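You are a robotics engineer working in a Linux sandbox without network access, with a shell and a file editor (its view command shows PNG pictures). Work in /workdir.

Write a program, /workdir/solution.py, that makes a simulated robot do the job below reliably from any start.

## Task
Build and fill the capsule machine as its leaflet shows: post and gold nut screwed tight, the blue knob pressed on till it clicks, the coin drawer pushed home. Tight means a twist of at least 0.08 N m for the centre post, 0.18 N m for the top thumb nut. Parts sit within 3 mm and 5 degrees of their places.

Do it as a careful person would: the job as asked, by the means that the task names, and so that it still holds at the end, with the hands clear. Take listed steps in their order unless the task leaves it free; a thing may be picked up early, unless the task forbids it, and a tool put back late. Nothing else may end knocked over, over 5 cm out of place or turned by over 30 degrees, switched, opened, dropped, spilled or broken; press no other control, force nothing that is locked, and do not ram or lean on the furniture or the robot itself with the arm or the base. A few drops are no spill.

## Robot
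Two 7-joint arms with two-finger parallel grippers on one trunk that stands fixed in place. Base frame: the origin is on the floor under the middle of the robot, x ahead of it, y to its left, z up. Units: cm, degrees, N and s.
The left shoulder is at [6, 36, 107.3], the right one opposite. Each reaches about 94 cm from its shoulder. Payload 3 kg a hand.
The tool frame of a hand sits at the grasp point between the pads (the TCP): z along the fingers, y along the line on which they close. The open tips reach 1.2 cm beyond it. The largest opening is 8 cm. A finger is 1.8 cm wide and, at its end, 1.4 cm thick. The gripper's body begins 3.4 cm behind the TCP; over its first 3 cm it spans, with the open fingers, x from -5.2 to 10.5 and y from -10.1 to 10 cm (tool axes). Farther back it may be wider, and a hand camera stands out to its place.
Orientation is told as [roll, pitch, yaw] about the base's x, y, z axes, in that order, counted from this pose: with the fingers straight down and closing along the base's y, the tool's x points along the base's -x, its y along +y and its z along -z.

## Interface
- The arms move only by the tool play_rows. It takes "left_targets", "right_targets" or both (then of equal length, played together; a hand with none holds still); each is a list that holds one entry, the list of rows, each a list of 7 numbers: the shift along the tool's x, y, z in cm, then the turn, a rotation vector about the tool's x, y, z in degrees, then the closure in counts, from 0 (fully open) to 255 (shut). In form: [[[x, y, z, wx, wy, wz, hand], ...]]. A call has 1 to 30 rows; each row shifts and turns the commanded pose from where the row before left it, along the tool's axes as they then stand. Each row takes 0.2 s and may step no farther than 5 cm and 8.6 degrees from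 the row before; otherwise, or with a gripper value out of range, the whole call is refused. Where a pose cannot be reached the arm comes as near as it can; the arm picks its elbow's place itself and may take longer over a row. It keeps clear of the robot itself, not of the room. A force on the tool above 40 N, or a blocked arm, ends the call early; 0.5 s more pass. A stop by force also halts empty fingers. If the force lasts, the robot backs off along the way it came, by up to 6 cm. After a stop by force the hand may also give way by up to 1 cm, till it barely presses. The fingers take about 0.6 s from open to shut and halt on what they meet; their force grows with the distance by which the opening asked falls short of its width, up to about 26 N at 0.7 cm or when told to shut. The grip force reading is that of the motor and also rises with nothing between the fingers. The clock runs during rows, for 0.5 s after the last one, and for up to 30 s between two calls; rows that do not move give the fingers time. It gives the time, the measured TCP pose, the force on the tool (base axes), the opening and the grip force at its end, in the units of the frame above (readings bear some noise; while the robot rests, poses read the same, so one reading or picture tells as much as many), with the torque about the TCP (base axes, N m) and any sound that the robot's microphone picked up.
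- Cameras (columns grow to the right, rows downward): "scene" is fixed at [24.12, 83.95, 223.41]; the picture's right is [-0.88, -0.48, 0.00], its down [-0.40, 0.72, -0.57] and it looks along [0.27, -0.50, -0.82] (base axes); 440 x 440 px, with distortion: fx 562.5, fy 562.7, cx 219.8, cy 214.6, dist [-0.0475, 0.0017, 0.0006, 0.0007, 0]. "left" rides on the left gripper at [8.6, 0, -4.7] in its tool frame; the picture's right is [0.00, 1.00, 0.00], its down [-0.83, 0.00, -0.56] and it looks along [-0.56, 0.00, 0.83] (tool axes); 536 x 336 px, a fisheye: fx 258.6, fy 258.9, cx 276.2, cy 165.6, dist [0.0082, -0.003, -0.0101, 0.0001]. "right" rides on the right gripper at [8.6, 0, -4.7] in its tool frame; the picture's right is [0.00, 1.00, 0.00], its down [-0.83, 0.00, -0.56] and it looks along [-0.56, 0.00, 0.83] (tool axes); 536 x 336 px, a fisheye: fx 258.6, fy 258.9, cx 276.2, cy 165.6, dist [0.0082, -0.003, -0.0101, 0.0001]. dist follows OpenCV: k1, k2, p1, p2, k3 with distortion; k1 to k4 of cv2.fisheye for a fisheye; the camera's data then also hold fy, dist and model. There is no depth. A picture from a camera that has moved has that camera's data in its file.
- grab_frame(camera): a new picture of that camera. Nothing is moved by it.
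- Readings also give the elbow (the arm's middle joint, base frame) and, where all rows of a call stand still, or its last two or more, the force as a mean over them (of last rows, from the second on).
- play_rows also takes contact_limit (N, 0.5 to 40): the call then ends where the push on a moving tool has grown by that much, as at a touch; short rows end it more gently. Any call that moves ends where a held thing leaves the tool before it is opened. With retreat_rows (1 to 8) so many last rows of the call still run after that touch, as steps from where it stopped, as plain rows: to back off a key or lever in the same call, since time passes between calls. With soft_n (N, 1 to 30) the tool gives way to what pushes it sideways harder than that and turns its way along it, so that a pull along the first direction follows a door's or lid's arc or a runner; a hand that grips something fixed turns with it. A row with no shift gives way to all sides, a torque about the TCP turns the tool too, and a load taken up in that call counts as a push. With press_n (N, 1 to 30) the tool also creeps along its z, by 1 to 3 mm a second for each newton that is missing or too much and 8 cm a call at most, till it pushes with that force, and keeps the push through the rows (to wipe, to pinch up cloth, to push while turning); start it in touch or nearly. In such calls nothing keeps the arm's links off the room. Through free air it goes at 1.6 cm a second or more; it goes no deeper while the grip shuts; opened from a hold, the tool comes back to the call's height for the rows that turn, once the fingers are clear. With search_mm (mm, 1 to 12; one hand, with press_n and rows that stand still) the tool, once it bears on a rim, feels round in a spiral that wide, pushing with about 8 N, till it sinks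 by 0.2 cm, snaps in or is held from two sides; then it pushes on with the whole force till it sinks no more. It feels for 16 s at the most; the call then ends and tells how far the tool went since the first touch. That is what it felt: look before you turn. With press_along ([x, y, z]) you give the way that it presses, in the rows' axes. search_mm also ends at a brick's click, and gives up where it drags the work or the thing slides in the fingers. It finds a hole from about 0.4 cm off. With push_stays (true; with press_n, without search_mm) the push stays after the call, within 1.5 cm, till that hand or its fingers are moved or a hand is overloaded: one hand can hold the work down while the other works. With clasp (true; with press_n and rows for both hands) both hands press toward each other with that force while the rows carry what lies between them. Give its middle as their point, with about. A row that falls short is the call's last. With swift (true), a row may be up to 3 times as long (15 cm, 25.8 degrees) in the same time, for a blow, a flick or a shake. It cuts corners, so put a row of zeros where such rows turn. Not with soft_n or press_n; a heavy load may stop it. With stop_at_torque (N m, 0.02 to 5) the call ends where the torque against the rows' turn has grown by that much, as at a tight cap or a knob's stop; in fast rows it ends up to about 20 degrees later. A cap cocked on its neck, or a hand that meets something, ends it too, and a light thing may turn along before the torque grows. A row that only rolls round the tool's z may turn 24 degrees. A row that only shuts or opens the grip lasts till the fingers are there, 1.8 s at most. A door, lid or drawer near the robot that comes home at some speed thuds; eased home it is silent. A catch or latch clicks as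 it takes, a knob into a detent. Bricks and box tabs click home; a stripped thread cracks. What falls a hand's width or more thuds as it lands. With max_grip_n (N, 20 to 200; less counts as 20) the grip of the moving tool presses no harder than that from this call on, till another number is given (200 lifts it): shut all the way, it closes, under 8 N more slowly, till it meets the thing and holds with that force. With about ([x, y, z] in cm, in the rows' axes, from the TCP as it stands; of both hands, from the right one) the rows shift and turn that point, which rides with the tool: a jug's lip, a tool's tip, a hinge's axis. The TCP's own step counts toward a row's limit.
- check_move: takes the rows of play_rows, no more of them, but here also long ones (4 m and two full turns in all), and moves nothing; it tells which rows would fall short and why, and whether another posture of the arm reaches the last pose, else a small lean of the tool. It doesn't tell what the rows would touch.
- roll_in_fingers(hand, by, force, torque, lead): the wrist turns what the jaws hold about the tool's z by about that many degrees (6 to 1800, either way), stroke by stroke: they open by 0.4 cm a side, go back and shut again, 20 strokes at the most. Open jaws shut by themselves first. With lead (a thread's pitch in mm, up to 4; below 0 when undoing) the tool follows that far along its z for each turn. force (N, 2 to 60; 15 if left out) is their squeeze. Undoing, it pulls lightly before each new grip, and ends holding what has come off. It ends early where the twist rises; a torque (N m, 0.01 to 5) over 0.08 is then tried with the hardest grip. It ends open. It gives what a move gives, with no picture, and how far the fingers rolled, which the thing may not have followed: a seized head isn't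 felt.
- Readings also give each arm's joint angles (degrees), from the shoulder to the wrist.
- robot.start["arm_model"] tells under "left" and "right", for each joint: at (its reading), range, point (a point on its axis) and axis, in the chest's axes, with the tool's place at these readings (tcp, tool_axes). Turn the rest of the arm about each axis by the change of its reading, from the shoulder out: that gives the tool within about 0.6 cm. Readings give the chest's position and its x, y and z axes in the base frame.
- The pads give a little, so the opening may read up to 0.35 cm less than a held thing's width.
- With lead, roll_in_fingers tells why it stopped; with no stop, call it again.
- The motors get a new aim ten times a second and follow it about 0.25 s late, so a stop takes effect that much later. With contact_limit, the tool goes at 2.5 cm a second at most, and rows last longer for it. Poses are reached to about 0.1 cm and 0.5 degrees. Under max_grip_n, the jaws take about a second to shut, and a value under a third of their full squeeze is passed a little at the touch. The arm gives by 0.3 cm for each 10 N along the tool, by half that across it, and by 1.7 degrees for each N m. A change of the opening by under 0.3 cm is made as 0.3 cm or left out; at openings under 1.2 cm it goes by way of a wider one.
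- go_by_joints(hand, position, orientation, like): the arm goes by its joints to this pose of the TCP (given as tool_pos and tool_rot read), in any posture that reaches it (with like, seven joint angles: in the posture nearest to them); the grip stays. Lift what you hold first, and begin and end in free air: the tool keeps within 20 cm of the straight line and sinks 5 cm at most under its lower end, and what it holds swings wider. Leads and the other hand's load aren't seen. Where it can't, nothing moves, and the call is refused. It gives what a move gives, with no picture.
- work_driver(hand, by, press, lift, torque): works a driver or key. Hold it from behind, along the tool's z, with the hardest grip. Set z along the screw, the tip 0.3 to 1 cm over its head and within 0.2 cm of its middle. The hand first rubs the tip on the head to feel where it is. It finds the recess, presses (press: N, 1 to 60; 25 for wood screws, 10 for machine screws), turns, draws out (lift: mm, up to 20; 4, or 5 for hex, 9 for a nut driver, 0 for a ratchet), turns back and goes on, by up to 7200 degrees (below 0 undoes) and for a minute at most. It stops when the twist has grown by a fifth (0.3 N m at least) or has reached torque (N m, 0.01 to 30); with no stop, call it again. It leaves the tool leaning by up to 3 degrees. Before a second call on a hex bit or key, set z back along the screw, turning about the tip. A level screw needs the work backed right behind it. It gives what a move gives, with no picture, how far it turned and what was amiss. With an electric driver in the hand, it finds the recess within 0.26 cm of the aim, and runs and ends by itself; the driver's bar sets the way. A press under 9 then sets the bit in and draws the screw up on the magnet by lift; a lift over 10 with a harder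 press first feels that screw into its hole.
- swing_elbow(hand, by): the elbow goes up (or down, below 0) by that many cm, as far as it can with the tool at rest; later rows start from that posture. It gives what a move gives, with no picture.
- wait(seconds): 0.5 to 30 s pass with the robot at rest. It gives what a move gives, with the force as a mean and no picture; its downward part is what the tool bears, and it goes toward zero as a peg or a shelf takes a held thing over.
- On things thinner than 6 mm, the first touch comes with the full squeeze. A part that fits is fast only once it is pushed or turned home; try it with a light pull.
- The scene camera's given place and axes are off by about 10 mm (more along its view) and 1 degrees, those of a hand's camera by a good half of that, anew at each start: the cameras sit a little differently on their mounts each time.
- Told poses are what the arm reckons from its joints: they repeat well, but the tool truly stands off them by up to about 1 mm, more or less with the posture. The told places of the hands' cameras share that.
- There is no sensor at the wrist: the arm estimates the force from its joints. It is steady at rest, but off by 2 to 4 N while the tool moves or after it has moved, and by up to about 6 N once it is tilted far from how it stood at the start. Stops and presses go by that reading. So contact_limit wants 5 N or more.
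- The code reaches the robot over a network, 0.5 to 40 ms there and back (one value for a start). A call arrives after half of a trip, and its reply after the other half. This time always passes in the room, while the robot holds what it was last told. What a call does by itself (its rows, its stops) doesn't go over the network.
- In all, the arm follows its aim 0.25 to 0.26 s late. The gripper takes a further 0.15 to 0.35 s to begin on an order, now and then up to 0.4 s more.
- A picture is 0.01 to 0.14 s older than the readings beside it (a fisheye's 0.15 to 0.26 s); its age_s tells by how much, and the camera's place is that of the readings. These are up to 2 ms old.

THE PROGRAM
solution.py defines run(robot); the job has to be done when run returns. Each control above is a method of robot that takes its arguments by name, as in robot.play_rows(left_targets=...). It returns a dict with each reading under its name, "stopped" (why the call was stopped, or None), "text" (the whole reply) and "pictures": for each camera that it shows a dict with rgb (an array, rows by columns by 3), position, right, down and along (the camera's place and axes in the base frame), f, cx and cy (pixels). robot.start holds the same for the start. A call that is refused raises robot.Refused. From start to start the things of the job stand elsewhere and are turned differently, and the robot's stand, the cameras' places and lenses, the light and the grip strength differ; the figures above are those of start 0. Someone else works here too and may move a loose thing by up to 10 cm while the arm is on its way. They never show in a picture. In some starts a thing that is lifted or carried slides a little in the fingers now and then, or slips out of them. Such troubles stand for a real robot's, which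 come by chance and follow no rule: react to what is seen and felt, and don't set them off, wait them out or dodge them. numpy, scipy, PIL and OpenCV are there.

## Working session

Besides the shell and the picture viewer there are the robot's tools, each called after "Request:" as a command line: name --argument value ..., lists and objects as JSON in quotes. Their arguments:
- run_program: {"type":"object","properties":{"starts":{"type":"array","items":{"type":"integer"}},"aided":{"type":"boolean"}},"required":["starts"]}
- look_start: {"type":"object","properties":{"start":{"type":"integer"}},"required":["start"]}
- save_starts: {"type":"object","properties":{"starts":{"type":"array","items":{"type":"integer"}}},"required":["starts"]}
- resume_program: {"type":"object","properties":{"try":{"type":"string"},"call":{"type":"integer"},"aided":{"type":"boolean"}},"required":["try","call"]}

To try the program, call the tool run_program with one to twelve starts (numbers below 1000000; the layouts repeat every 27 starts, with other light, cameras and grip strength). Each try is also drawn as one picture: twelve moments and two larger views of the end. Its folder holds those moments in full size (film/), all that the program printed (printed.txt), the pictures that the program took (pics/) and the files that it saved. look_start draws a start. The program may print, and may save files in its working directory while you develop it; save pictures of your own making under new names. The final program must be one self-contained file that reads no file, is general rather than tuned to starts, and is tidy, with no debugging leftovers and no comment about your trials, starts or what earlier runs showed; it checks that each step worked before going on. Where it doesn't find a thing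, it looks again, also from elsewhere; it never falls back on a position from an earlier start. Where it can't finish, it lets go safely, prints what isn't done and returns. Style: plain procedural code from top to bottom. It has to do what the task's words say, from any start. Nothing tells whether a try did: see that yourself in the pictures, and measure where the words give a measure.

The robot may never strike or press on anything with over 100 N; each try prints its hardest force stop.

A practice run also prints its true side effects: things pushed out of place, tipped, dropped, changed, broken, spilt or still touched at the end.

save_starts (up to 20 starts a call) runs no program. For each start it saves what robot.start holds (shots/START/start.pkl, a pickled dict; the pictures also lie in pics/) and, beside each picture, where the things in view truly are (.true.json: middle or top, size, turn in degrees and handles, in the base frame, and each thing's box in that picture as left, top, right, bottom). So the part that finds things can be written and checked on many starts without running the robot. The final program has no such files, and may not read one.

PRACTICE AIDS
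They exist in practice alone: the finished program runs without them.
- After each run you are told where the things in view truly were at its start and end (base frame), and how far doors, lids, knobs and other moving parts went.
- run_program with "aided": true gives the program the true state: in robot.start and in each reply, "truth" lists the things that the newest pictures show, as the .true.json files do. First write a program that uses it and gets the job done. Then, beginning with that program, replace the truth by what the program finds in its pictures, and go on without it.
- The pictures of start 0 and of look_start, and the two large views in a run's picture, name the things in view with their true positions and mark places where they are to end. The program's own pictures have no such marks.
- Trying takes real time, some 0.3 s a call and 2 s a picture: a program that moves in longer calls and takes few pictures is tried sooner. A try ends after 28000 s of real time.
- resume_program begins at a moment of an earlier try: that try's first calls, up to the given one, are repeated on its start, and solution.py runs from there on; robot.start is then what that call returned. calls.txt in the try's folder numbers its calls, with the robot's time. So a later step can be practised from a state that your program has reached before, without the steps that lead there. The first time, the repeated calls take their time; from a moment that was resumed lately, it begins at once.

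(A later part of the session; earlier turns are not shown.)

```bash
cd /workdir; wc -l src/*.py; cat src/10_head.py src/20_shapes.py
```

```text
   55 src/10_head.py
  171 src/20_shapes.py
  183 src/30_vision.py
  154 src/40_find.py
  174 src/50_motion.py
  138 src/60_table.py
  267 src/70_handling.py
  244 src/80_steps.py
 1386 total
"""Builds and fills the capsule machine. Lengths are in cm, angles in degrees.

A thing is a dict with its kind, its place p and its axes R. Its own frame has the origin in the
middle of its underside and z up; the machine's x points from its front to its back.
"""
import cv2
import numpy as np
from scipy.spatial.transform import Rotation

X, Y, Z = np.eye(3)
ZERO = np.zeros(3)
DOWN = np.diag([-1.0, 1.0, -1.0])
TABLE = 74.0
SHOULDER = {'left': np.array([6.0, 36.0, 107.3]), 'right': np.array([6.0, -36.0, 107.3])}
LENS = np.array([8.6, 0.0, -4.7])
LENS_AXES = np.array([[0.0, 1.0, 0.0], [-0.8290, 0.0, -0.5592], [-0.5592, 0.0, 0.8290]]).T


class Setback(Exception):
    """A step went wrong, and may be tried again."""


class Unfinished(Exception):
    """The job can't be taken any further."""


def turn(vector):
    return Rotation.from_rotvec(np.array(vector, float), degrees=True).as_matrix()


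def turn_of(R):
    return Rotation.from_matrix(R).as_rotvec(degrees=True)


def unit(v):
    return v / (np.linalg.norm(v, axis=-1, keepdims=True) + 1e-12)


def heading(v):
    return np.degrees(np.arctan2(v[1], v[0]))


def wrap(angle, period=360):
    return (angle + period / 2) % period - period / 2


def lean(thing):
    return np.degrees(np.arccos(np.clip(thing['R'][2, 2], -1, 1)))


def hand_axes(yaw, tilt):
    """The tool's axes with the camera facing yaw and the fingers tilted that way by tilt."""
    return turn(yaw * Z) @ turn(-tilt * Y) @ DOWN


# ---------------------------------------------------------------- shapes of the parts and the hand

def box(x0, x1, y0, y1, z0, z1):
    """A solid is its middle, its half sizes and whether it is round about z."""
    low, high = np.array([x0, y0, z0], float), np.array([x1, y1, z1], float)
    return (low + high) / 2, (high - low) / 2, False


def disc(r, z0, z1, x=0, y=0):
    return (*box(x - r, x + r, y - r, y + r, z0, z1)[:2], True)


def line(a, b, step=0.8):
    """An edge is a row of points, each followed by the edge's direction there."""
    a, b = np.array(a, float), np.array(b, float)
    n = max(2, round(np.linalg.norm(b - a) / step))
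    share = 0.06 + 0.88 * (np.arange(n) + 0.5) / n
    return np.c_[a + share[:, None] * (b - a), np.tile(unit(b - a), (n, 1))]


def ring(r, z, x=0, y=0):
    a = np.linspace(0, 2 * np.pi, int(16 + 12 * r), endpoint=False)
    return np.c_[x + r * np.cos(a), y + r * np.sin(a), z + 0 * a, -np.sin(a), np.cos(a), 0 * a]


def path(*corners, step=0.8):
    return np.vstack([line(a, b, step) for a, b in zip(corners, corners[1:])])


def oblong(x0, x1, y0, y1, z, step=0.8):
    return path((x0, y0, z), (x1, y0, z), (x1, y1, z), (x0, y1, z), (x0, y0, z), step=step)


def skin(solid, step=0.4):
    """Points all over a solid's surface."""
    middle, half, is_round = solid
    axes = [np.linspace(-1, 1, int(2 * h / step) + 3) for h in half]
    q = np.stack(np.meshgrid(*axes), -1).reshape(-1, 3)
    q = q[np.abs(q).max(1) == 1]
    if is_round:
        q[:, :2] = unit(q[:, :2]) * np.abs(q[:, :2]).max(1, keepdims=True)
    return middle + q * half


def shape(colour, period, solids, edges, flanks=(), clear=(), smooth=False):
    """period: the turn after which it looks the same, 0 if round; flanks: round solids with outlines of their own;
    smooth: its edges show only against the background."""
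    return {'colour': colour, 'period': period, 'solids': solids, 'edges': np.vstack(edges), 'flanks': flanks,
            'skin': np.vstack([skin(s) for s in [*solids, *clear]]), 'clear': list(clear), 'smooth': smooth,
            'hulls': [skin(s, s[1][0] / 2 if s[2] else 99) for s in solids]}


POCKETS = [(2.4, 2.4), (2.4, -2.4), (-2.4, 2.4), (-2.4, -2.4)]
PIN = (-9.36, -3.3)
SHAPES = {
    'base': shape(
        'red', 360,
        [box(-6.67, 6.67, -6.66, 6.66, 0.07, 6.68), box(-11.56, -6.6, -6.18, 6.18, 0.07, 4.0),
         box(-12.95, -11.5, -5.42, -1.16, 0.07, 0.26), disc(0.59, 6.6, 8.48), disc(0.29, 8.4, 9.55),
         disc(0.35, 4, 4.92, *PIN)],
        [oblong(-6.67, 6.67, -6.66, 6.66, 6.68), ring(6.0, 6.73), ring(0.37, 4.92, *PIN),
         path((-6.67, -6.66, 0.07), (6.67, -6.66, 0.07), (6.67, 6.66, 0.07), (-6.67, 6.66, 0.07)),
         path((-6.7, -6.18, 4.0), (-11.56, -6.18, 4.0), (-11.56, 6.18, 4.0), (-6.7, 6.18, 4.0)),
         path((-6.7, -6.18, 0.07), (-11.56, -6.18, 0.07), (-11.56, -6.18, 4.0)),
         path((-11.56, -1.1, 0.07), (-11.56, 6.18, 0.07), (-11.56, 6.18, 4.0)),
         line((-11.56, 6.18, 0.07), (-6.7, 6.18, 0.07)),
         path((-11.56, -5.42, 0.26), (-12.95, -5.42, 0.26), (-12.95, -1.16, 0.26), (-11.56, -1.16, 0.26)),
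         path((-11.57, -5.4, 0.4), (-11.57, -5.4, 2.47), (-11.57, -1.17, 2.47), (-11.57, -1.17, 0.4)),
         path((-7.0, 1.33, 4.04), (-10.74, 1.33, 4.04), (-10.74, 5.28, 4.04), (-7.0, 5.28, 4.04)),
         path(*[(-6.69, y, z) for y, z in ((-5.5, 4.38), (-5.5, 6.39), (5.5, 6.39), (5.5, 4.38), (-5.5, 4.38))])],
        [disc(0.59, 6.8, 8.4), disc(0.29, 8.8, 9.5), disc(0.35, 4.1, 4.9, *PIN)]),
    'wheel': shape(
        'grey', 90, [disc(5.29, 0.1, 1.19), disc(1.14, 1.1, 2.51)],
        [ring(5.29, 0.1), ring(5.29, 1.19), ring(1.15, 2.51), ring(0.59, 2.51)] + [ring(1.5, 1.2, *p) for p in POCKETS],
        [disc(1.14, 1.2, 2.5)]),
    'capsule': shape(
        'yellow', 0, [disc(1.37, 0.1, 1.25)], [ring(1.35, 0.1), ring(1.39, 1.25)], [disc(1.38, 0.15, 1.25)],
        [disc(1.33, 1.2, 2.8), disc(1.0, 2.7, 3.5)]),
    'holder': shape(
        'wood', 90, [box(-2.17, 2.17, -2.17, 2.17, 0, 1.99)],
        [oblong(-2.17, 2.17, -2.17, 2.17, z, 0.6) for z in (0, 1.99)]
        + [line((x, y, 0), (x, y, 2)) for x in (-2.17, 2.17) for y in (-2.17, 2.17)]),
    'post': shape(
        'grey', 0, [disc(0.8, 0, 4.1), disc(0.27, 4.0, 8.88)], [ring(0.79, 0), ring(0.25, 8.88)],
        [disc(0.8, 0.1, 3.9), disc(0.29, 4.4, 8.8)]),
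    'tube': shape(None, 0, [], [ring(5.8, 7.2), ring(5.5, 7.2)], clear=[disc(5.8, 0, 7.2)]),
    'lid': shape(
        'red', 0, [disc(6.0, 0.8, 1.12), disc(5.4, 0, 0.9), disc(3.4, 1.1, 1.7), disc(1.28, 1.1, 3.92)],
        [ring(6.0, 0.8), ring(6.0, 1.12), ring(1.29, 3.92), ring(0.35, 3.93)], [disc(1.28, 2.2, 3.9)]),
    'nut': shape(
        'yellow', 0, [disc(1.45, 0.07, 1.56), disc(1.29, 0.07, 1.77)],
        [ring(1.45, 0.07), ring(1.45, 1.56), ring(1.29, 1.77)], [disc(1.47, 0.1, 1.5)], smooth=True),
    'knob': shape(
        'blue', 0, [disc(1.55, 0.09, 1.54), disc(1.35, 0.09, 1.8)],
        [ring(1.54, 0.09), ring(1.55, 1.54), ring(1.35, 1.8)], [disc(1.56, 0.25, 1.5)], smooth=True),
    'drawer': shape(
        'green', 360, [box(-1.18, 3.7, -2.03, 2.03, 0, 1.85), box(-3.63, -1.1, -0.55, 0.55, 0.08, 1.78)],
        [oblong(-1.18, 3.7, -2.03, 2.03, z, 0.5) for z in (0, 1.85)]
        + [oblong(-0.87, 3.1, -1.7, 1.7, 1.88, 0.5),
           path((-1.2, -0.55, 1.8), (-3.63, -0.55, 1.77), (-3.63, 0.55, 1.77), (-1.2, 0.55, 1.8), step=0.3),
           path((-3.63, -0.55, 1.7), (-3.63, -0.55, 0.08), (-3.63, 0.55, 0.08), (-3.63, 0.55, 1.7), step=0.3)]),
}
PALM = [box(-2.1, 2.1, -10.2, 10.2, -5, -3.4), box(-2.9, 2.9, -10.2, 10.2, -11.5, -4.8),
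        box(-5.3, -2.8, -1.7, 1.7, -8, -4.5), box(7.3, 11.1, -1.5, 1.5, -8, -3.4),
        box(2.8, 9, -1.2, 1.2, -10.5, -7), disc(5, -26, -11), box(-3, 3, -9.5, 0, -16, -11)]


def fingers(opening):
    a = opening / 2
    return [box(-x, x, *sorted((side * y0, side * y1)), z0, z1) for side in (-1, 1)
            for x, y0, y1, z0, z1 in ((0.9, a, a + 1.45, -0.6, 1.2), (1.0, a + 0.85, a + 2.0, -1.5, -0.5),
                                      (1.1, a + 1.4, a + 2.7, -3.5, -1.4))]


def new_thing(kind, p, R=np.eye(3)):
    """Its parts are the things that sit on it, given in its own frame."""
    return {'kind': kind, 'p': np.array(p, float), 'R': R, 'parts': []}


def placed(thing, p, R):
    """A thing that is given in the frame (p, R), in the robot's frame."""
    return {**thing, 'p': p + R @ thing['p'], 'R': R @ thing['R']}


def relative(thing, p, R):
    return placed(thing, -R.T @ p, R.T)


def with_parts(things):
    return [*things, *(placed(part, t['p'], t['R']) for t in things for part in t['parts'])]


def surface(*things):
    return np.vstack([SHAPES[t['kind']]['skin'] @ t['R'].T + t['p'] for t in with_parts(things)] + [np.zeros((0, 3))])


def bulk(thing):
    return SHAPES[thing['kind']]['solids'] + SHAPES[thing['kind']]['clear']


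def distance(points, p, R, solids):
    """How far the nearest of the points is from solids in the frame (p, R); below 0 if it is inside."""
    q = (points - p) @ R
    least = np.inf
    for middle, half, is_round in solids:
        d = np.abs(q - middle)
        if is_round:
            d = np.c_[np.hypot(d[:, 0], d[:, 1]), d[:, 2]] - half[1:]
        else:
            d = d - half
        least = min(least, (np.linalg.norm(np.maximum(d, 0), axis=1) + np.minimum(d.max(1), 0)).min(initial=np.inf))
    return least


def hidden(points, eye, p, R, solids, grow):
    """Which of the points the solids, grown a little, hide from the eye."""
    q = (points - p) @ R
    ray = (eye - points) @ R + 1e-9
    result = np.zeros(len(q), bool)
    for middle, half, is_round in solids:
        o, half = q - middle, half + grow
        ends = np.stack([(-half - o) / ray, (half - o) / ray])
        enter, leave = ends.min(0).max(1), ends.max(0).min(1)
        if is_round:
            a, b = (ray[:, :2] ** 2).sum(1), (o[:, :2] * ray[:, :2]).sum(1)
            root = np.sqrt(np.maximum(b * b - a * ((o[:, :2] ** 2).sum(1) - half[0] ** 2), 0))
            enter, leave = np.maximum(enter, (-b - root) / a), np.minimum(leave, (-b + root) / a)
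        result |= (enter < leave) & (leave > 0) & (enter < 1)
    return result
```

```bash
cd /workdir; cat src/30_vision.py src/40_find.py
```

```text
# ---------------------------------------------------------------- pictures

MOUNT = {'left': np.zeros(6), 'right': np.zeros(6)}
LEVEL = {'left': 0.0, 'right': 0.0}
BALANCE = {}
COLOURS = {'red': (-20, 15, 0.35, 1), 'wood': (18, 39, 0.14, 0.6), 'yellow': (39, 75, 0.33, 1),
           'green': (85, 155, 0.3, 1), 'table': (190, 230, 0.15, 0.42), 'blue': (208, 240, 0.5, 1),
           'grey': (-60, 300, 0, 0.13)}


def make_view(hand, picture, reading):
    """A picture with its pose and colour masks. A camera's first one sets its white balance by the blue table."""
    rgb = picture['rgb'].astype(np.float32)
    smooth = cv2.GaussianBlur(rgb, (0, 0), 0.8)
    if hand not in BALANCE:
        lit = smooth[smooth.sum(2) > 120]
        order = np.argsort(lit[:, 2] / (lit[:, 0] + 1))
        BALANCE[hand] = np.float32([101, 119, 138]) / np.median(lit[order[len(lit) * 80 // 100:len(lit) * 95 // 100]], 0)
    hue, strength, light = cv2.split(cv2.cvtColor(smooth * BALANCE[hand], cv2.COLOR_RGB2HSV))
    hue = (hue + 60) % 360 - 60
    masks = {name: (hue >= h0) & (hue <= h1) & (strength >= s0) & (strength <= s1) & (light > 20)
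             for name, (h0, h1, s0, s1) in COLOURS.items()}
    p, R = tool_pose(hand, reading)
    return {'hand': hand, 'rgb': rgb, 'masks': masks, 'strength': strength, 'dist': picture['dist'],
            'focal': np.array([picture['f'], picture['fy']]), 'middle': np.array([picture['cx'], picture['cy']]),
            'p': p, 'R': R, 'opening': reading[hand + '_width']}


def tool_pose(hand, reading):
    """The hand's place and axes, with heights levelled so that the table's top is at TABLE."""
    R = Rotation.from_euler('xyz', reading[hand + '_tool_rot'], degrees=True).as_matrix()
    return reading[hand + '_tool_pos'] + LEVEL[hand] * Z, R @ DOWN


def camera(view):
    """The camera's place and axes, from the tool's pose and the measured error of the mount."""
    mount, axes = MOUNT[view['hand']], view['R'] @ LENS_AXES
    return view['p'] + view['R'] @ LENS + axes @ mount[:3], axes @ turn(mount[3:])


def lens_factor(view, angle):
    return 1 + sum(k * angle ** (2 * i + 2) for i, k in enumerate(view['dist']))


def project(view, points):
    eye, axes = camera(view)
    q = (points - eye) @ axes
    angle = np.minimum(np.arctan2(np.hypot(q[..., 0], q[..., 1]), q[..., 2]), 1.4)[..., None]
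    return view['middle'] + view['focal'] * unit(q[..., :2]) * angle * lens_factor(view, angle)


def sight(view, pixel):
    """The direction in which a pixel looks."""
    off = (np.asarray(pixel) - view['middle']) / view['focal']
    angle = np.linalg.norm(off)
    for _ in range(5):
        angle = np.linalg.norm(off) / lens_factor(view, angle)
    return camera(view)[1] @ np.r_[unit(off) * np.sin(angle), np.cos(angle)]


def in_picture(view, pixels):
    size = np.array(view['rgb'].shape[1::-1])
    return ((pixels > 3) & (pixels < size - 4)).all(-1) & (np.linalg.norm(pixels - view['middle'], axis=-1) < 258)


def sample(image, pixels):
    pixels = pixels.astype(np.float32)
    return cv2.remap(image, pixels[..., 0], pixels[..., 1], cv2.INTER_CUBIC, borderMode=cv2.BORDER_REPLICATE)


# ---------------------------------------------------------------- fitting shapes to edges

def outline(view, thing, others):
    """The points and directions of those edges of a thing that the view shows."""
    model, eye = SHAPES[thing['kind']], camera(view)[0]
    edges = [model['edges']]
    for middle, half, _ in model['flanks']:
        to_eye = (eye - thing['p']) @ thing['R'] - middle
        for side in (-1, 1):
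            a = np.arctan2(to_eye[1], to_eye[0]) + side * np.arccos(min(1, half[0] / np.hypot(*to_eye[:2])))
            at = middle + half[0] * np.array([np.cos(a), np.sin(a), 0])
            edges.append(line(at - half * Z, at + half * Z, 0.35))
    edges = np.vstack(edges)
    points, along = edges[:, :3] @ thing['R'].T + thing['p'], edges[:, 3:] @ thing['R'].T
    seen = in_picture(view, project(view, points)) & ~hidden(points, eye, view['p'], view['R'], fingers(view['opening']), 0.15)
    if model['smooth']:
        seen &= ~hidden(points, 2 * points - eye, thing['p'], thing['R'], model['solids'], -0.03)
    for other in with_parts([thing, *others]):
        seen &= ~hidden(points, eye, other['p'], other['R'], SHAPES[other['kind']]['solids'], -0.03)
    return points[seen], along[seen]


def match_edges(view, thing, others, reach):
    """For each point of the outline: the way across it, and how far off and how sure the picture's edge is."""
    points, along = outline(view, thing, others)
    if not len(points):
        return points, np.zeros((0, 2)), np.zeros(0), np.zeros(0)
    pixels = project(view, points)
    along = unit(project(view, points + 0.01 * along) - pixels)
    across = np.c_[-along[:, 1], along[:, 0]]
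    steps = np.arange(-reach - 1.5, reach + 1.6, 0.5)
    strip = pixels[:, None] + steps[:, None] * across[:, None]
    profile = np.mean([sample(view['rgb'], strip + k * along[:, None]) for k in (-1.5, -0.5, 0.5, 1.5)], 0)
    slope = np.linalg.norm(profile[:, 3:] + profile[:, 2:-1] - profile[:, 1:-2] - profile[:, :-3], axis=2) / 2
    steps = (steps[4:-1] + steps[1:-4]) / 2
    before, here, after = slope[:, :-2], slope[:, 1:-1], slope[:, 2:]
    merit = np.sqrt(here) * (here >= after) * (here > before) * np.exp(-(steps / reach) ** 2)
    best = np.arange(len(points)), merit.argmax(1)
    a, b, c = before[best], here[best], after[best]
    offset = steps[best[1]] + np.clip(0.25 * (a - c) / np.minimum(a - 2 * b + c, -1e-6), -0.5, 0.5)
    faint = 0.25 if thing['kind'] == 'tube' else 1
    return points, across, offset, np.clip((b / faint - 4) / 16, 0, 1) * (merit[best] > 0)


def slopes(view, points, across, motions, pivot):
    """How many pixels each motion (a shift, then a turn about the pivot) carries the edges across."""
    pixels = project(view, points)
    moved = [points + 1e-3 * (m[:3] + np.cross(np.radians(m[3:]), points - pivot)) for m in motions]
    return np.stack([((project(view, q) - pixels) * across).sum(1) * 1e3 for q in moved], 1)


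def solve(J, offset, weight, reach, so_far):
    """Robust least squares for the amounts of the motions, each of which is likely to stay within 1."""
    step = np.zeros(J.shape[1])
    for _ in range(8):
        w = weight / (1 + ((J @ step - offset) / (0.25 * reach)) ** 2)
        step = np.linalg.solve((J.T * w) @ J + 0.5 * np.eye(len(step)), (J.T * w) @ offset - 0.5 * so_far)
    return step


def shifted(thing, motion, pivot):
    R = turn(motion[3:])
    return {**thing, 'p': pivot + R @ (thing['p'] - pivot) + motion[:3], 'R': R @ thing['R']}


def shifts(size, *axes):
    return [np.r_[size * a, ZERO] for a in axes]


def turns(size, *axes):
    return [np.r_[ZERO, size * a] for a in axes]


ON_TABLE = shifts(2, X, Y) + turns(15, Z)


def fit(thing, views, others, motions=ON_TABLE, reaches=(6, 4, 2.5, 1.5, 1.5), pivot=None):
    """The thing, moved till its outline lies on the pictures' edges. 'support' is the share that does."""
    pivot = thing['p'] if pivot is None else pivot
    amounts, fitted = np.zeros(len(motions)), thing
    for reach in reaches:
        rows = []
        for view in views:
            points, across, offset, weight = match_edges(view, fitted, others, reach)
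            slack = 0.6 + 5 / np.linalg.norm(points - camera(view)[0], axis=1)
            rows.append((slopes(view, points, across, motions, pivot), offset, weight, slack))
        J, offset, weight, slack = (np.concatenate(part) for part in zip(*rows))
        step = solve(J, offset, weight, reach, amounts)
        amounts += step
        fitted = shifted(thing, amounts @ motions, pivot)
    agree = (np.abs(J @ step - offset) < slack) & (weight > 0.1)
    return {**fitted, 'support': agree.sum() / max(len(agree), 10), 'seen': len(agree)}


def calibrate(base, views, reaches=(14, 10, 7, 5, 3, 2, 1.5, 1.5)):
    """Finds the error of a camera's mount, and the base's place, from that camera's views of the base."""
    hand = views[0]['hand']
    motions = np.array(ON_TABLE + shifts(0.03, Z))
    spread = np.array([0.6, 0.6, 0.8, 0.8, 0.8, 0.8])
    for reach in reaches:
        rows = []
        for view in views:
            points, across, offset, weight = match_edges(view, base, [], reach)
            eye, axes = camera(view)
            of_mount = -slopes(view, points, across, shifts(1, *axes.T) + turns(1, *axes.T), eye) * spread
            rows.append((np.c_[slopes(view, points, across, motions, base['p']), of_mount], offset, weight))
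        J, offset, weight = (np.concatenate(part) for part in zip(*rows))
        step = solve(J, offset, weight, reach, np.r_[ZERO, (base['p'][2] - TABLE) / 0.03, MOUNT[hand] / spread])
        base = shifted(base, step[:4] @ motions, base['p'])
        MOUNT[hand] = MOUNT[hand] + step[4:] * spread
    return {**base, 'support': np.mean((np.abs(J @ step - offset) < 0.8) & (weight > 0.1))}


# ---------------------------------------------------------------- finding things

def cover(view, p, R, hulls):
    """The pixels that convex clouds of points cover."""
    mask = np.zeros(view['rgb'].shape[:2], np.uint8)
    for hull in hulls:
        corners = cv2.convexHull(np.round(project(view, hull @ R.T + p) * 16).astype(np.int32))
        cv2.fillConvexPoly(mask, corners, 1, shift=4)
    return mask


def silhouette(view, thing):
    return cover(view, thing['p'], thing['R'], SHAPES[thing['kind']]['hulls'])


def grown(mask, pixels):
    return cv2.dilate(mask.astype(np.uint8), np.ones((2 * pixels + 1, 2 * pixels + 1), np.uint8))


def open_pixels(view, others):
    """The pixels that show neither the fingers nor any of the other things."""
    taken = grown(cover(view, view['p'], view['R'], [skin(s, 1.5) for s in fingers(view['opening'])]), 3)
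    for other in with_parts(others):
        taken |= grown(silhouette(view, other), 1)
    rows, columns = np.indices(taken.shape)
    return (in_picture(view, np.dstack([columns, rows])) & (taken == 0)).astype(np.uint8)


def colour_counts(view, thing, free):
    """How many of its pixels have the thing's colour, and how many would if nothing around it had."""
    for part in with_parts([thing])[1:]:
        free = free & ~cover(view, part['p'], part['R'], [SHAPES[part['kind']]['skin'][::3]])
    inside = silhouette(view, thing) & free
    coloured = view['masks'][SHAPES[thing['kind']]['colour']] & free
    area = cv2.countNonZero(inside)
    around = grown(inside, int(2 + 0.1 * area ** 0.5))
    return np.array([cv2.countNonZero(inside & coloured), cv2.countNonZero(inside | around & coloured)])


def colour_match(views, thing, frees):
    counts = sum(colour_counts(view, thing, free) for view, free in zip(views, frees))
    return counts[0] / (counts[1] + 20)


def colour_strength(views, thing, others):
    return np.median(np.concatenate([view['strength'][silhouette(view, thing) & open_pixels(view, others) > 0] for view in views]))


def middle_of(mask):
    m = cv2.moments(mask, True)
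    return np.array([m['m10'], m['m01']]) / m['m00'] if m['m00'] else None


def on_level(view, pixel, z):
    eye, ray = camera(view)[0], sight(view, pixel)
    return eye + ray * (z - eye[2]) / min(ray[2], -0.05)


def lay_on_blob(view, thing, blob, free):
    """Slides a thing over the table till its silhouette's middle lies on the blob's."""
    z = thing['p'][2] + SHAPES[thing['kind']]['skin'][:, 2].mean()
    for _ in range(4):
        inside = silhouette(view, thing) & free
        near = grown(inside, int(3 + 0.15 * cv2.countNonZero(inside) ** 0.5))
        here, there = middle_of(inside), middle_of(blob & near)
        if here is None or there is None:
            break
        thing = {**thing, 'p': thing['p'] + (on_level(view, there, z) - on_level(view, here, z)) * (X + Y)}
    return thing


def edge_match(view, thing, others):
    _, _, offset, weight = match_edges(view, thing, others, 4)
    return (weight * np.exp(-offset ** 2 / 6)).sum() / max(len(weight), 10)


def within_reach(p):
    return p[0] > 35 and min(np.linalg.norm((p - s)[:2]) for s in SHOULDER.values()) < 94


def find_all(kind, views, others, parts=()):
    """Every place where the views show a thing of this kind standing on the table, the best match first."""
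    if kind == 'tube':
        return find_tube(views, others)
    if kind == 'post':
        posts = [fit(new_thing(kind, t['p'] + 0.5 * Z), views, others) for t in others if t['kind'] == 'holder']
        return [post for post in posts if post['support'] > 0.35]
    model, found = SHAPES[kind], []
    frees = [open_pixels(view, others) for view in views]
    for view, free in zip(views, frees):
        count, labels, stats, middles = cv2.connectedComponentsWithStats(view['masks'][model['colour']] & free)
        for i in range(1, count):
            area = stats[i, cv2.CC_STAT_AREA]
            middle = on_level(view, middles[i], TABLE + model['skin'][:, 2].mean()) * (X + Y) + TABLE * Z
            if area < 40 or not within_reach(middle) or any(np.linalg.norm(t['p'] - middle) < 1.5 for t in found):
                continue
            if not 0.35 < area / (cv2.countNonZero(silhouette(view, new_thing(kind, middle)) & free) + 1) < 2.2:
                continue
            blob = (labels == i).astype(np.uint8)
            guesses = [lay_on_blob(view, {**new_thing(kind, middle, turn(yaw * Z)), 'parts': list(parts)}, blob, free)
                       for yaw in range(0, max(model['period'], 1), 10)]
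            guess = max(guesses, key=lambda t: colour_match([view], t, [free]) + edge_match(view, t, others))
            thing = fit(guess, views, others, reaches=(8, 6, 4, 2.5, 1.5, 1.5))
            thing['match'] = colour_match(views, thing, frees)
            if thing['match'] > 0.55 and thing['support'] > (0.62 if kind == 'holder' else 0.35):
                found.append(thing)
    found.sort(key=lambda t: -t['match'] - t['support'])
    return [t for i, t in enumerate(found) if all(np.linalg.norm(t['p'] - u['p']) > 2 for u in found[:i])]


def from_above(view, image, z, cell):
    """An image redrawn on a level grid over the working area, and that grid's points."""
    x, y = np.meshgrid(np.arange(40, 112, cell), np.arange(-55, 65, cell), indexing='ij')
    points = np.dstack([x, y, np.full_like(x, z)])
    pixels = project(view, points)
    return sample(image.astype(np.float32), pixels) * in_picture(view, pixels), points


def find_tube(views, others):
    """The clear tube shows only as the thin bright ring of its rim."""
    cell, z = 0.15, TABLE + 7.2
    radii = np.hypot(*np.mgrid[-42:43, -42:43]) * cell
    rim = np.float32(np.abs(radii - 5.65) < 0.15)
    total, count = 0, 0
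    for view in views:
        light, points = from_above(view, view['rgb'].mean(2), z, cell)
        plain = (view['masks']['table'] | view['masks']['grey']) & open_pixels(view, others)
        usable = 1 - grown(from_above(view, plain, z, cell)[0] < 0.5, 4)
        ridge = np.clip(cv2.GaussianBlur(light, (0, 0), 0.8) - cv2.GaussianBlur(light, (0, 0), 2.5), -1.5, 1.5)
        total = total + cv2.filter2D(ridge * usable, -1, rim / rim.sum())
        count = count + cv2.filter2D(np.float32(usable), -1, rim / rim.sum())
    merit = total / np.sqrt(count + 0.3)
    best = np.unravel_index(merit.argmax(), merit.shape)
    tube = fit(new_thing('tube', points[best] - 7.2 * Z), views, others, reaches=(2.5, 2, 1.5))
    return [{**tube, 'match': merit[best]}] if merit[best] > 0.45 and within_reach(tube['p']) else []


def find_clutter(views, things, height=12.5):
    """Points that wall in whatever else stands on the table: its height can't be seen, so it counts as tall."""
    bare, other = 0, 0
    for view in views:
        free = open_pixels(view, things)
        seen, points = from_above(view, view['masks']['table'] & free, TABLE, 0.5)
        bare = bare + (seen > 0.5)
        other = other + (from_above(view, ~view['masks']['table'] & free, TABLE, 0.5)[0] > 0.5)
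    top = cv2.morphologyEx(np.uint8(bare > other), cv2.MORPH_OPEN, np.ones((7, 7), np.uint8))
    cv2.fillConvexPoly(top, cv2.convexHull(cv2.findNonZero(top)), 1)
    clutter = np.uint8((other > 1) & (bare <= 0.1 * other)) & cv2.erode(top, np.ones((5, 5), np.uint8))
    clutter = cv2.morphologyEx(clutter, cv2.MORPH_OPEN, np.ones((5, 5), np.uint8))
    walls = points[clutter > cv2.erode(clutter, np.ones((3, 3), np.uint8))]
    roof = points[::2, ::2][clutter[::2, ::2] > 0] + height * Z
    return np.vstack([roof] + [walls + h * Z for h in np.linspace(0.5, height, 13)])
```

```bash
cd /workdir; cat src/50_motion.py src/60_table.py
```

```text
# ---------------------------------------------------------------- moving the hands

NOW = {}
CLOSURE = {'left': 0, 'right': 0}
HELD = {}
THINGS = []
LOST = []
CLUTTER = [np.zeros((0, 3))]


def call(robot, control, **arguments):
    NOW.update(getattr(robot, control)(**arguments))
    return NOW['stopped']


def pose(hand):
    return tool_pose(hand, NOW)


def free_hands():
    return [hand for hand in SHOULDER if hand not in HELD]


def has_slipped(hand):
    return hand in HELD and NOW[hand + '_width'] < 0.5 * HELD[hand]['width']


def play(robot, hand, rows, **options):
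    """Plays rows of shifts and turns; returns why they stopped early, if they did."""
    for i in range(0, len(rows), 30):
        targets = [[[*map(float, row), CLOSURE[hand]] for row in rows[i:i + 30]]]
        stopped = call(robot, 'play_rows', **{hand + '_targets': targets}, **options)
        if has_slipped(hand):
            raise Setback('it slipped out of the fingers')
        if stopped:
            return stopped
    return None


def set_opening(robot, hand, width):
    closure = int(round(255 * (1 - min(width, 8) / 8)))
    if closure != CLOSURE[hand]:
        CLOSURE[hand] = closure
        play(robot, hand, [np.zeros(6)])


def wrist_turn(hand, p, R):
    """How far the wrist is turned from the middle of its range."""
    return wrap(heading(R[:, 1]) - 90 - heading(p - SHOULDER[hand]) + (45 if hand == 'left' else -45))


def between(hand, start, goal, step, angle=8):
    """Poses on the straight way from one pose to another, turning the way that the wrist can."""
    (p0, R0), (p1, R1) = start, goal
    yaw = wrist_turn(hand, p1, R1) - wrist_turn(hand, p0, R0) + heading(p1 - SHOULDER[hand]) - heading(p0 - SHOULDER[hand])
    rest = turn_of(R0.T @ turn(-yaw * Z) @ R1)
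    n = int(max(np.linalg.norm(p1 - p0) / step, np.hypot(yaw, np.linalg.norm(rest)) / angle)) + 1
    return [(p0 + s * (p1 - p0), turn(s * yaw * Z) @ R0 @ turn(s * rest)) for s in np.arange(1, n + 1) / n]


def rows_through(hand, corners, step, angle=8):
    rows, (p, R) = [], pose(hand)
    for corner in corners:
        for q, Q in between(hand, (p, R), corner, step, angle):
            rows.append(np.r_[(q - p) @ R, turn_of(R.T @ Q)])
            p, R = q, Q
    return rows


def can_follow(robot, hand, corners):
    rows = [[*map(float, row), CLOSURE[hand]] for row in rows_through(hand, corners, 30, 45)]
    return 'every row is in reach' in robot.check_move(**{hand + '_targets': [rows[:30]]})['text']


def move(robot, hand, p, R=None, step=2.5, **options):
    return play(robot, hand, rows_through(hand, [(p, pose(hand)[1] if R is None else R)], step), **options)


def settle(robot, hand, p, R, within=0.12):
    """Goes to a pose close by, and takes out most of what is left between the hand and that pose."""
    for share in 1, 0.6, 0.6, 0.6:
        here, axes = pose(hand)
        if np.linalg.norm(here - p) < within and np.linalg.norm(turn_of(axes.T @ R)) < 0.8:
            return
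        if move(robot, hand, here + (share if np.linalg.norm(here - p) < 0.25 else 1) * (p - here), R):
            break
    if np.linalg.norm(pose(hand)[0] - p) > 0.3 + within:
        raise Setback('the hand did not get to its place')


def rise(robot, hand, by):
    move(robot, hand, pose(hand)[0] + by * Z)


def without(things, thing):
    return [t for t in things if t is not thing]


def obstacles(but=None):
    return np.vstack([surface(*without(THINGS, but)), *CLUTTER])


def clearance(hand, p, R, opening, points, load=None):
    """How near the hand, its wrist and what it holds come to the points, up to 4 cm."""
    points = points[(np.abs(points - p) < 32).all(1)]
    wrist = p - 20.7 * R[:, 2] + 8.8 * unit((SHOULDER[hand] - p) * (X + Y))
    gap = min(distance(points[np.linalg.norm(points - p + 6 * R[:, 2], axis=1) < 22], p, R, PALM),
              distance(points[np.linalg.norm(points - p, axis=1) < 11], p, R, fingers(opening)),
              distance(points[points[:, 2] > wrist[2] - 11], wrist, np.eye(3), [disc(7, -7, 7)]), 4)
    if load:
        load = placed(load, p, R)
        gap = min(gap, distance(points[np.linalg.norm(points - load['p'], axis=1) < 18], load['p'], load['R'], bulk(load)))
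    return gap


def route(hand, start, goal, opening, load, points):
    """The corners of a way up, across and down that is just high enough to clear everything."""
    for z in np.arange(max(start[0][2], goal[0][2]), 112, 1.5):
        up, over = [(np.r_[p[:2], z], R) for p, R in (start, goal)]
        if all(clearance(hand, p, R, opening, points, load) > 1.3 for p, R in between(hand, up, over, 2, 10)):
            break
    return [up, over, goal]


def travel(robot, hand, p, R):
    load = HELD.get(hand)
    corners = route(hand, pose(hand), (p, R), NOW[hand + '_width'], load, obstacles())
    if play(robot, hand, rows_through(hand, [c for corner in corners for c in (corner, corner)][:-1], 3 if load else 4.5)):
        raise Setback('the hand met something on its way')
    settle(robot, hand, p, R, 0.3)


def park(robot, hand):
    p = SHOULDER[hand] + [46, 0, -6]
    if np.linalg.norm(pose(hand)[0] - p) > 3:
        travel(robot, hand, p, hand_axes(0, 0))


def make_room(robot, hand):
    park(robot, 'left' if hand == 'right' else 'right')


def look(robot, hand):
    call(robot, 'wait', seconds=0.5)
    return make_view(hand, robot.grab_frame(camera=hand)['pictures'][hand], NOW)


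def stretch(hand, p, R):
    """How far the wrist has to be from the shoulder; the arm is straight at 72 cm."""
    arm = p - 20.7 * R[:, 2] - SHOULDER[hand]
    along = arm @ R[:, 2]
    return np.hypot(along, np.sqrt(arm @ arm - along ** 2) - 8.8)


def tip_drop(R):
    """How far the fingertips reach below the TCP."""
    return 1.2 * abs(R[2, 2]) + 0.9 * abs(R[2, 0])


def awkwardness(hand, p, R, opening, points, gripped):
    """The cost of gripping a thing near the limits of the arm or near other things; infinite if it won't do."""
    reach, twist = stretch(hand, p, R), abs(wrist_turn(hand, p, R))
    across = -p[1] * np.sign(SHOULDER[hand][1])
    gap = min(p[2] + R[2] @ middle - np.abs(R[2]) @ half - TABLE for middle, half, _ in PALM)
    if reach > 71.6 or twist > 155 or across > 20 or gap < 0.25:
        return np.inf
    under_tips = (points[:, 2] < p[2] - tip_drop(R) - 0.05) & (np.abs(points - p) < 4.5).all(1)
    gap = min(gap, clearance(hand, p, R, opening, points[~under_tips]), distance(surface(gripped), p, R, PALM) + 0.4)
    if gap < 0.25:
        return np.inf
    return (6 * max(0, 1.3 - gap) ** 2 - 0.15 * gap + 0.15 * max(0, reach - 68) ** 2
            + 0.002 * max(0, twist - 120) ** 2 + 0.02 * across + 0.6 * abs(R[2, 0]))


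# ---------------------------------------------------------------- keeping track of the table

LOOKOUTS = [{'right': [(80, -20), (64, -20)], 'left': [(80, 14), (78, 30), (64, 22)]},
            {'right': [(72, -6), (74, -32), (58, -12)], 'left': [(60, 8), (73, 20), (84, 25), (70, 38)]}]


def first(kind):
    return next(t for t in THINGS if t['kind'] == kind)


def all_but(thing=None):
    """Everything else that may show in a picture."""
    return without(THINGS, thing) + [placed(t, *pose(hand)) for hand, t in HELD.items() if t is not thing]


def view_from(robot, hand, p, R):
    make_room(robot, hand)
    travel(robot, hand, p, R)
    return look(robot, hand)


def views_from_above(robot, hand, spots):
    places = [np.array([x, y, TABLE + (31 if hand in HELD else 22)]) for x, y in spots]
    return [view_from(robot, hand, p, hand_axes(heading(p - SHOULDER[hand]) + 180, -35)) for p in places]


def take_stock(views):
    """Finds lost things in the views. The nut looks like a capsule's cup, but for its stronger colour."""
    for kinds in ['base'], ['lid'], ['wheel'], ['drawer'], ['knob'], ['holder'], ['post'], ['capsule', 'nut'], ['tube']:
        wanted = [t for kind in kinds for t in LOST if t['kind'] == kind]
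        others = all_but()
        found = find_all(wanted[0]['kind'], views, others, wanted[0]['parts'])[:len(wanted)] if wanted else []
        if len(found) == len(wanted):
            if len(found) > 1:
                found.sort(key=lambda t: colour_strength(views, t, others))
            for thing, seen in zip(wanted, found):
                thing.update(p=seen['p'], R=seen['R'])
                LOST[:] = without(LOST, thing)
                THINGS.append(thing)


def look_around(robot):
    """Looks the table over from more and more places, till nothing is lost."""
    for spots in LOOKOUTS[::-1] * 2:
        if LOST:
            take_stock([view for hand in spots for view in views_from_above(robot, hand, spots[hand])])
    if LOST:
        raise Unfinished("can't find the " + ', '.join(t['kind'] for t in LOST))


def spot_base(views):
    """Roughly where the base is, as the best of single views shows it."""
    found = [t for view in views for t in find_all('base', [view], [])]
    return max(found, key=lambda t: t['match'] + t['support'], default=None)


def views_of_base(robot, hand, base):
    views, shoulder = [], SHOULDER[hand]
    middle = base['p'] + base['R'] @ [-2, 0, 4]
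    for yaw, tilt, away in (0, 20, 28), (75, 0, 24), (0, 0, 23), (-75, 0, 24), (-150, -35, 24):
        R = hand_axes(heading(middle - shoulder) + np.sign(shoulder[1]) * yaw, tilt)
        p = middle - R @ (LENS + away * LENS_AXES[:, 2])
        out = (p - shoulder) * (X + Y)
        p += max(0, TABLE + 18 - p[2]) * Z - max(0, np.linalg.norm(out) - 76) * unit(out)
        views.append(view_from(robot, hand, p, R))
    return views


def calibrate_hand(robot, hand, base):
    """Measures a hand's camera against the base; returns the base and that camera's views of the table."""
    for spots in LOOKOUTS * 2:
        base = base or spot_base(views_from_above(robot, hand, spots[hand]))
        if not base:
            continue
        MOUNT[hand] = np.zeros(6)
        views = views_of_base(robot, hand, base)
        front, back = spot_base(views[2:3]), spot_base(views[4:])
        base = back and {**back, 'p': (back['p'] + (front or back)['p']) / 2}
        if base and (fitted := calibrate(base, views))['support'] > 0.6:
            views += views_from_above(robot, hand, LOOKOUTS[0][hand])
            base = calibrate(fitted, views, (5, 3, 2, 1.5, 1.5, 1.5))
            LEVEL[hand] = TABLE - base['p'][2]
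            for item in [base, *views]:
                item['p'] = item['p'] + LEVEL[hand] * Z
            return base, views
    raise Unfinished("can't find the base")


def survey(robot):
    THINGS.clear()
    LOST.clear()
    base = spot_base([make_view(hand, robot.start['pictures'][hand], robot.start) for hand in SHOULDER])
    base, right = calibrate_hand(robot, 'right', base)
    base, left = calibrate_hand(robot, 'left', base)
    THINGS.append(base)
    LOST.extend(new_thing(kind, ZERO) for kind in [*SHAPES, 'capsule', 'capsule', 'capsule'] if kind != 'base')
    take_stock(right[4:] + left[4:])
    look_around(robot)
    CLUTTER.append(find_clutter(right + left, THINGS))


def refit(view, thing):
    """A thing as the view shows it near its known place, with the share of it that has its colour."""
    others = all_but(thing)
    fitted = fit(thing, [view], others, reaches=(8, 6, 4, 2.5, 1.5, 1.5))
    fitted['match'] = 1
    if thing['kind'] not in ('tube', 'post'):
        counts = colour_counts(view, fitted, open_pixels(view, others)) + 30
        fitted['match'] = counts[0] / counts[1]
    return fitted


def locate(robot, view, target):
    """Corrects the target's place by a view, and seeks whatever has left its place near it.

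    Returns False if anything has been moved, so that the plan no longer holds."""
    before = target['p']
    for thing in [t for t in THINGS if np.linalg.norm(t['p'] - before) < 20]:
        fitted = refit(view, thing)
        if thing is target:
            gone = fitted['match'] < 0.45 or fitted['support'] < 0.4
        else:
            gone = fitted['support'] < 0.35 and (fitted['match'] < 0.45 or thing['kind'] == 'tube' and fitted['seen'] > 90)
        if gone:
            THINGS[:] = without(THINGS, thing)
            LOST.append(thing)
        elif thing is target:
            thing.update(p=fitted['p'], R=fitted['R'])
    if not LOST:
        return np.linalg.norm(target['p'] - before) < 0.8
    take_stock([view])
    if LOST:
        rise(robot, view['hand'], max(0, TABLE + 25 - view['p'][2]))
        take_stock([look(robot, view['hand'])])
        look_around(robot)
    return False
```

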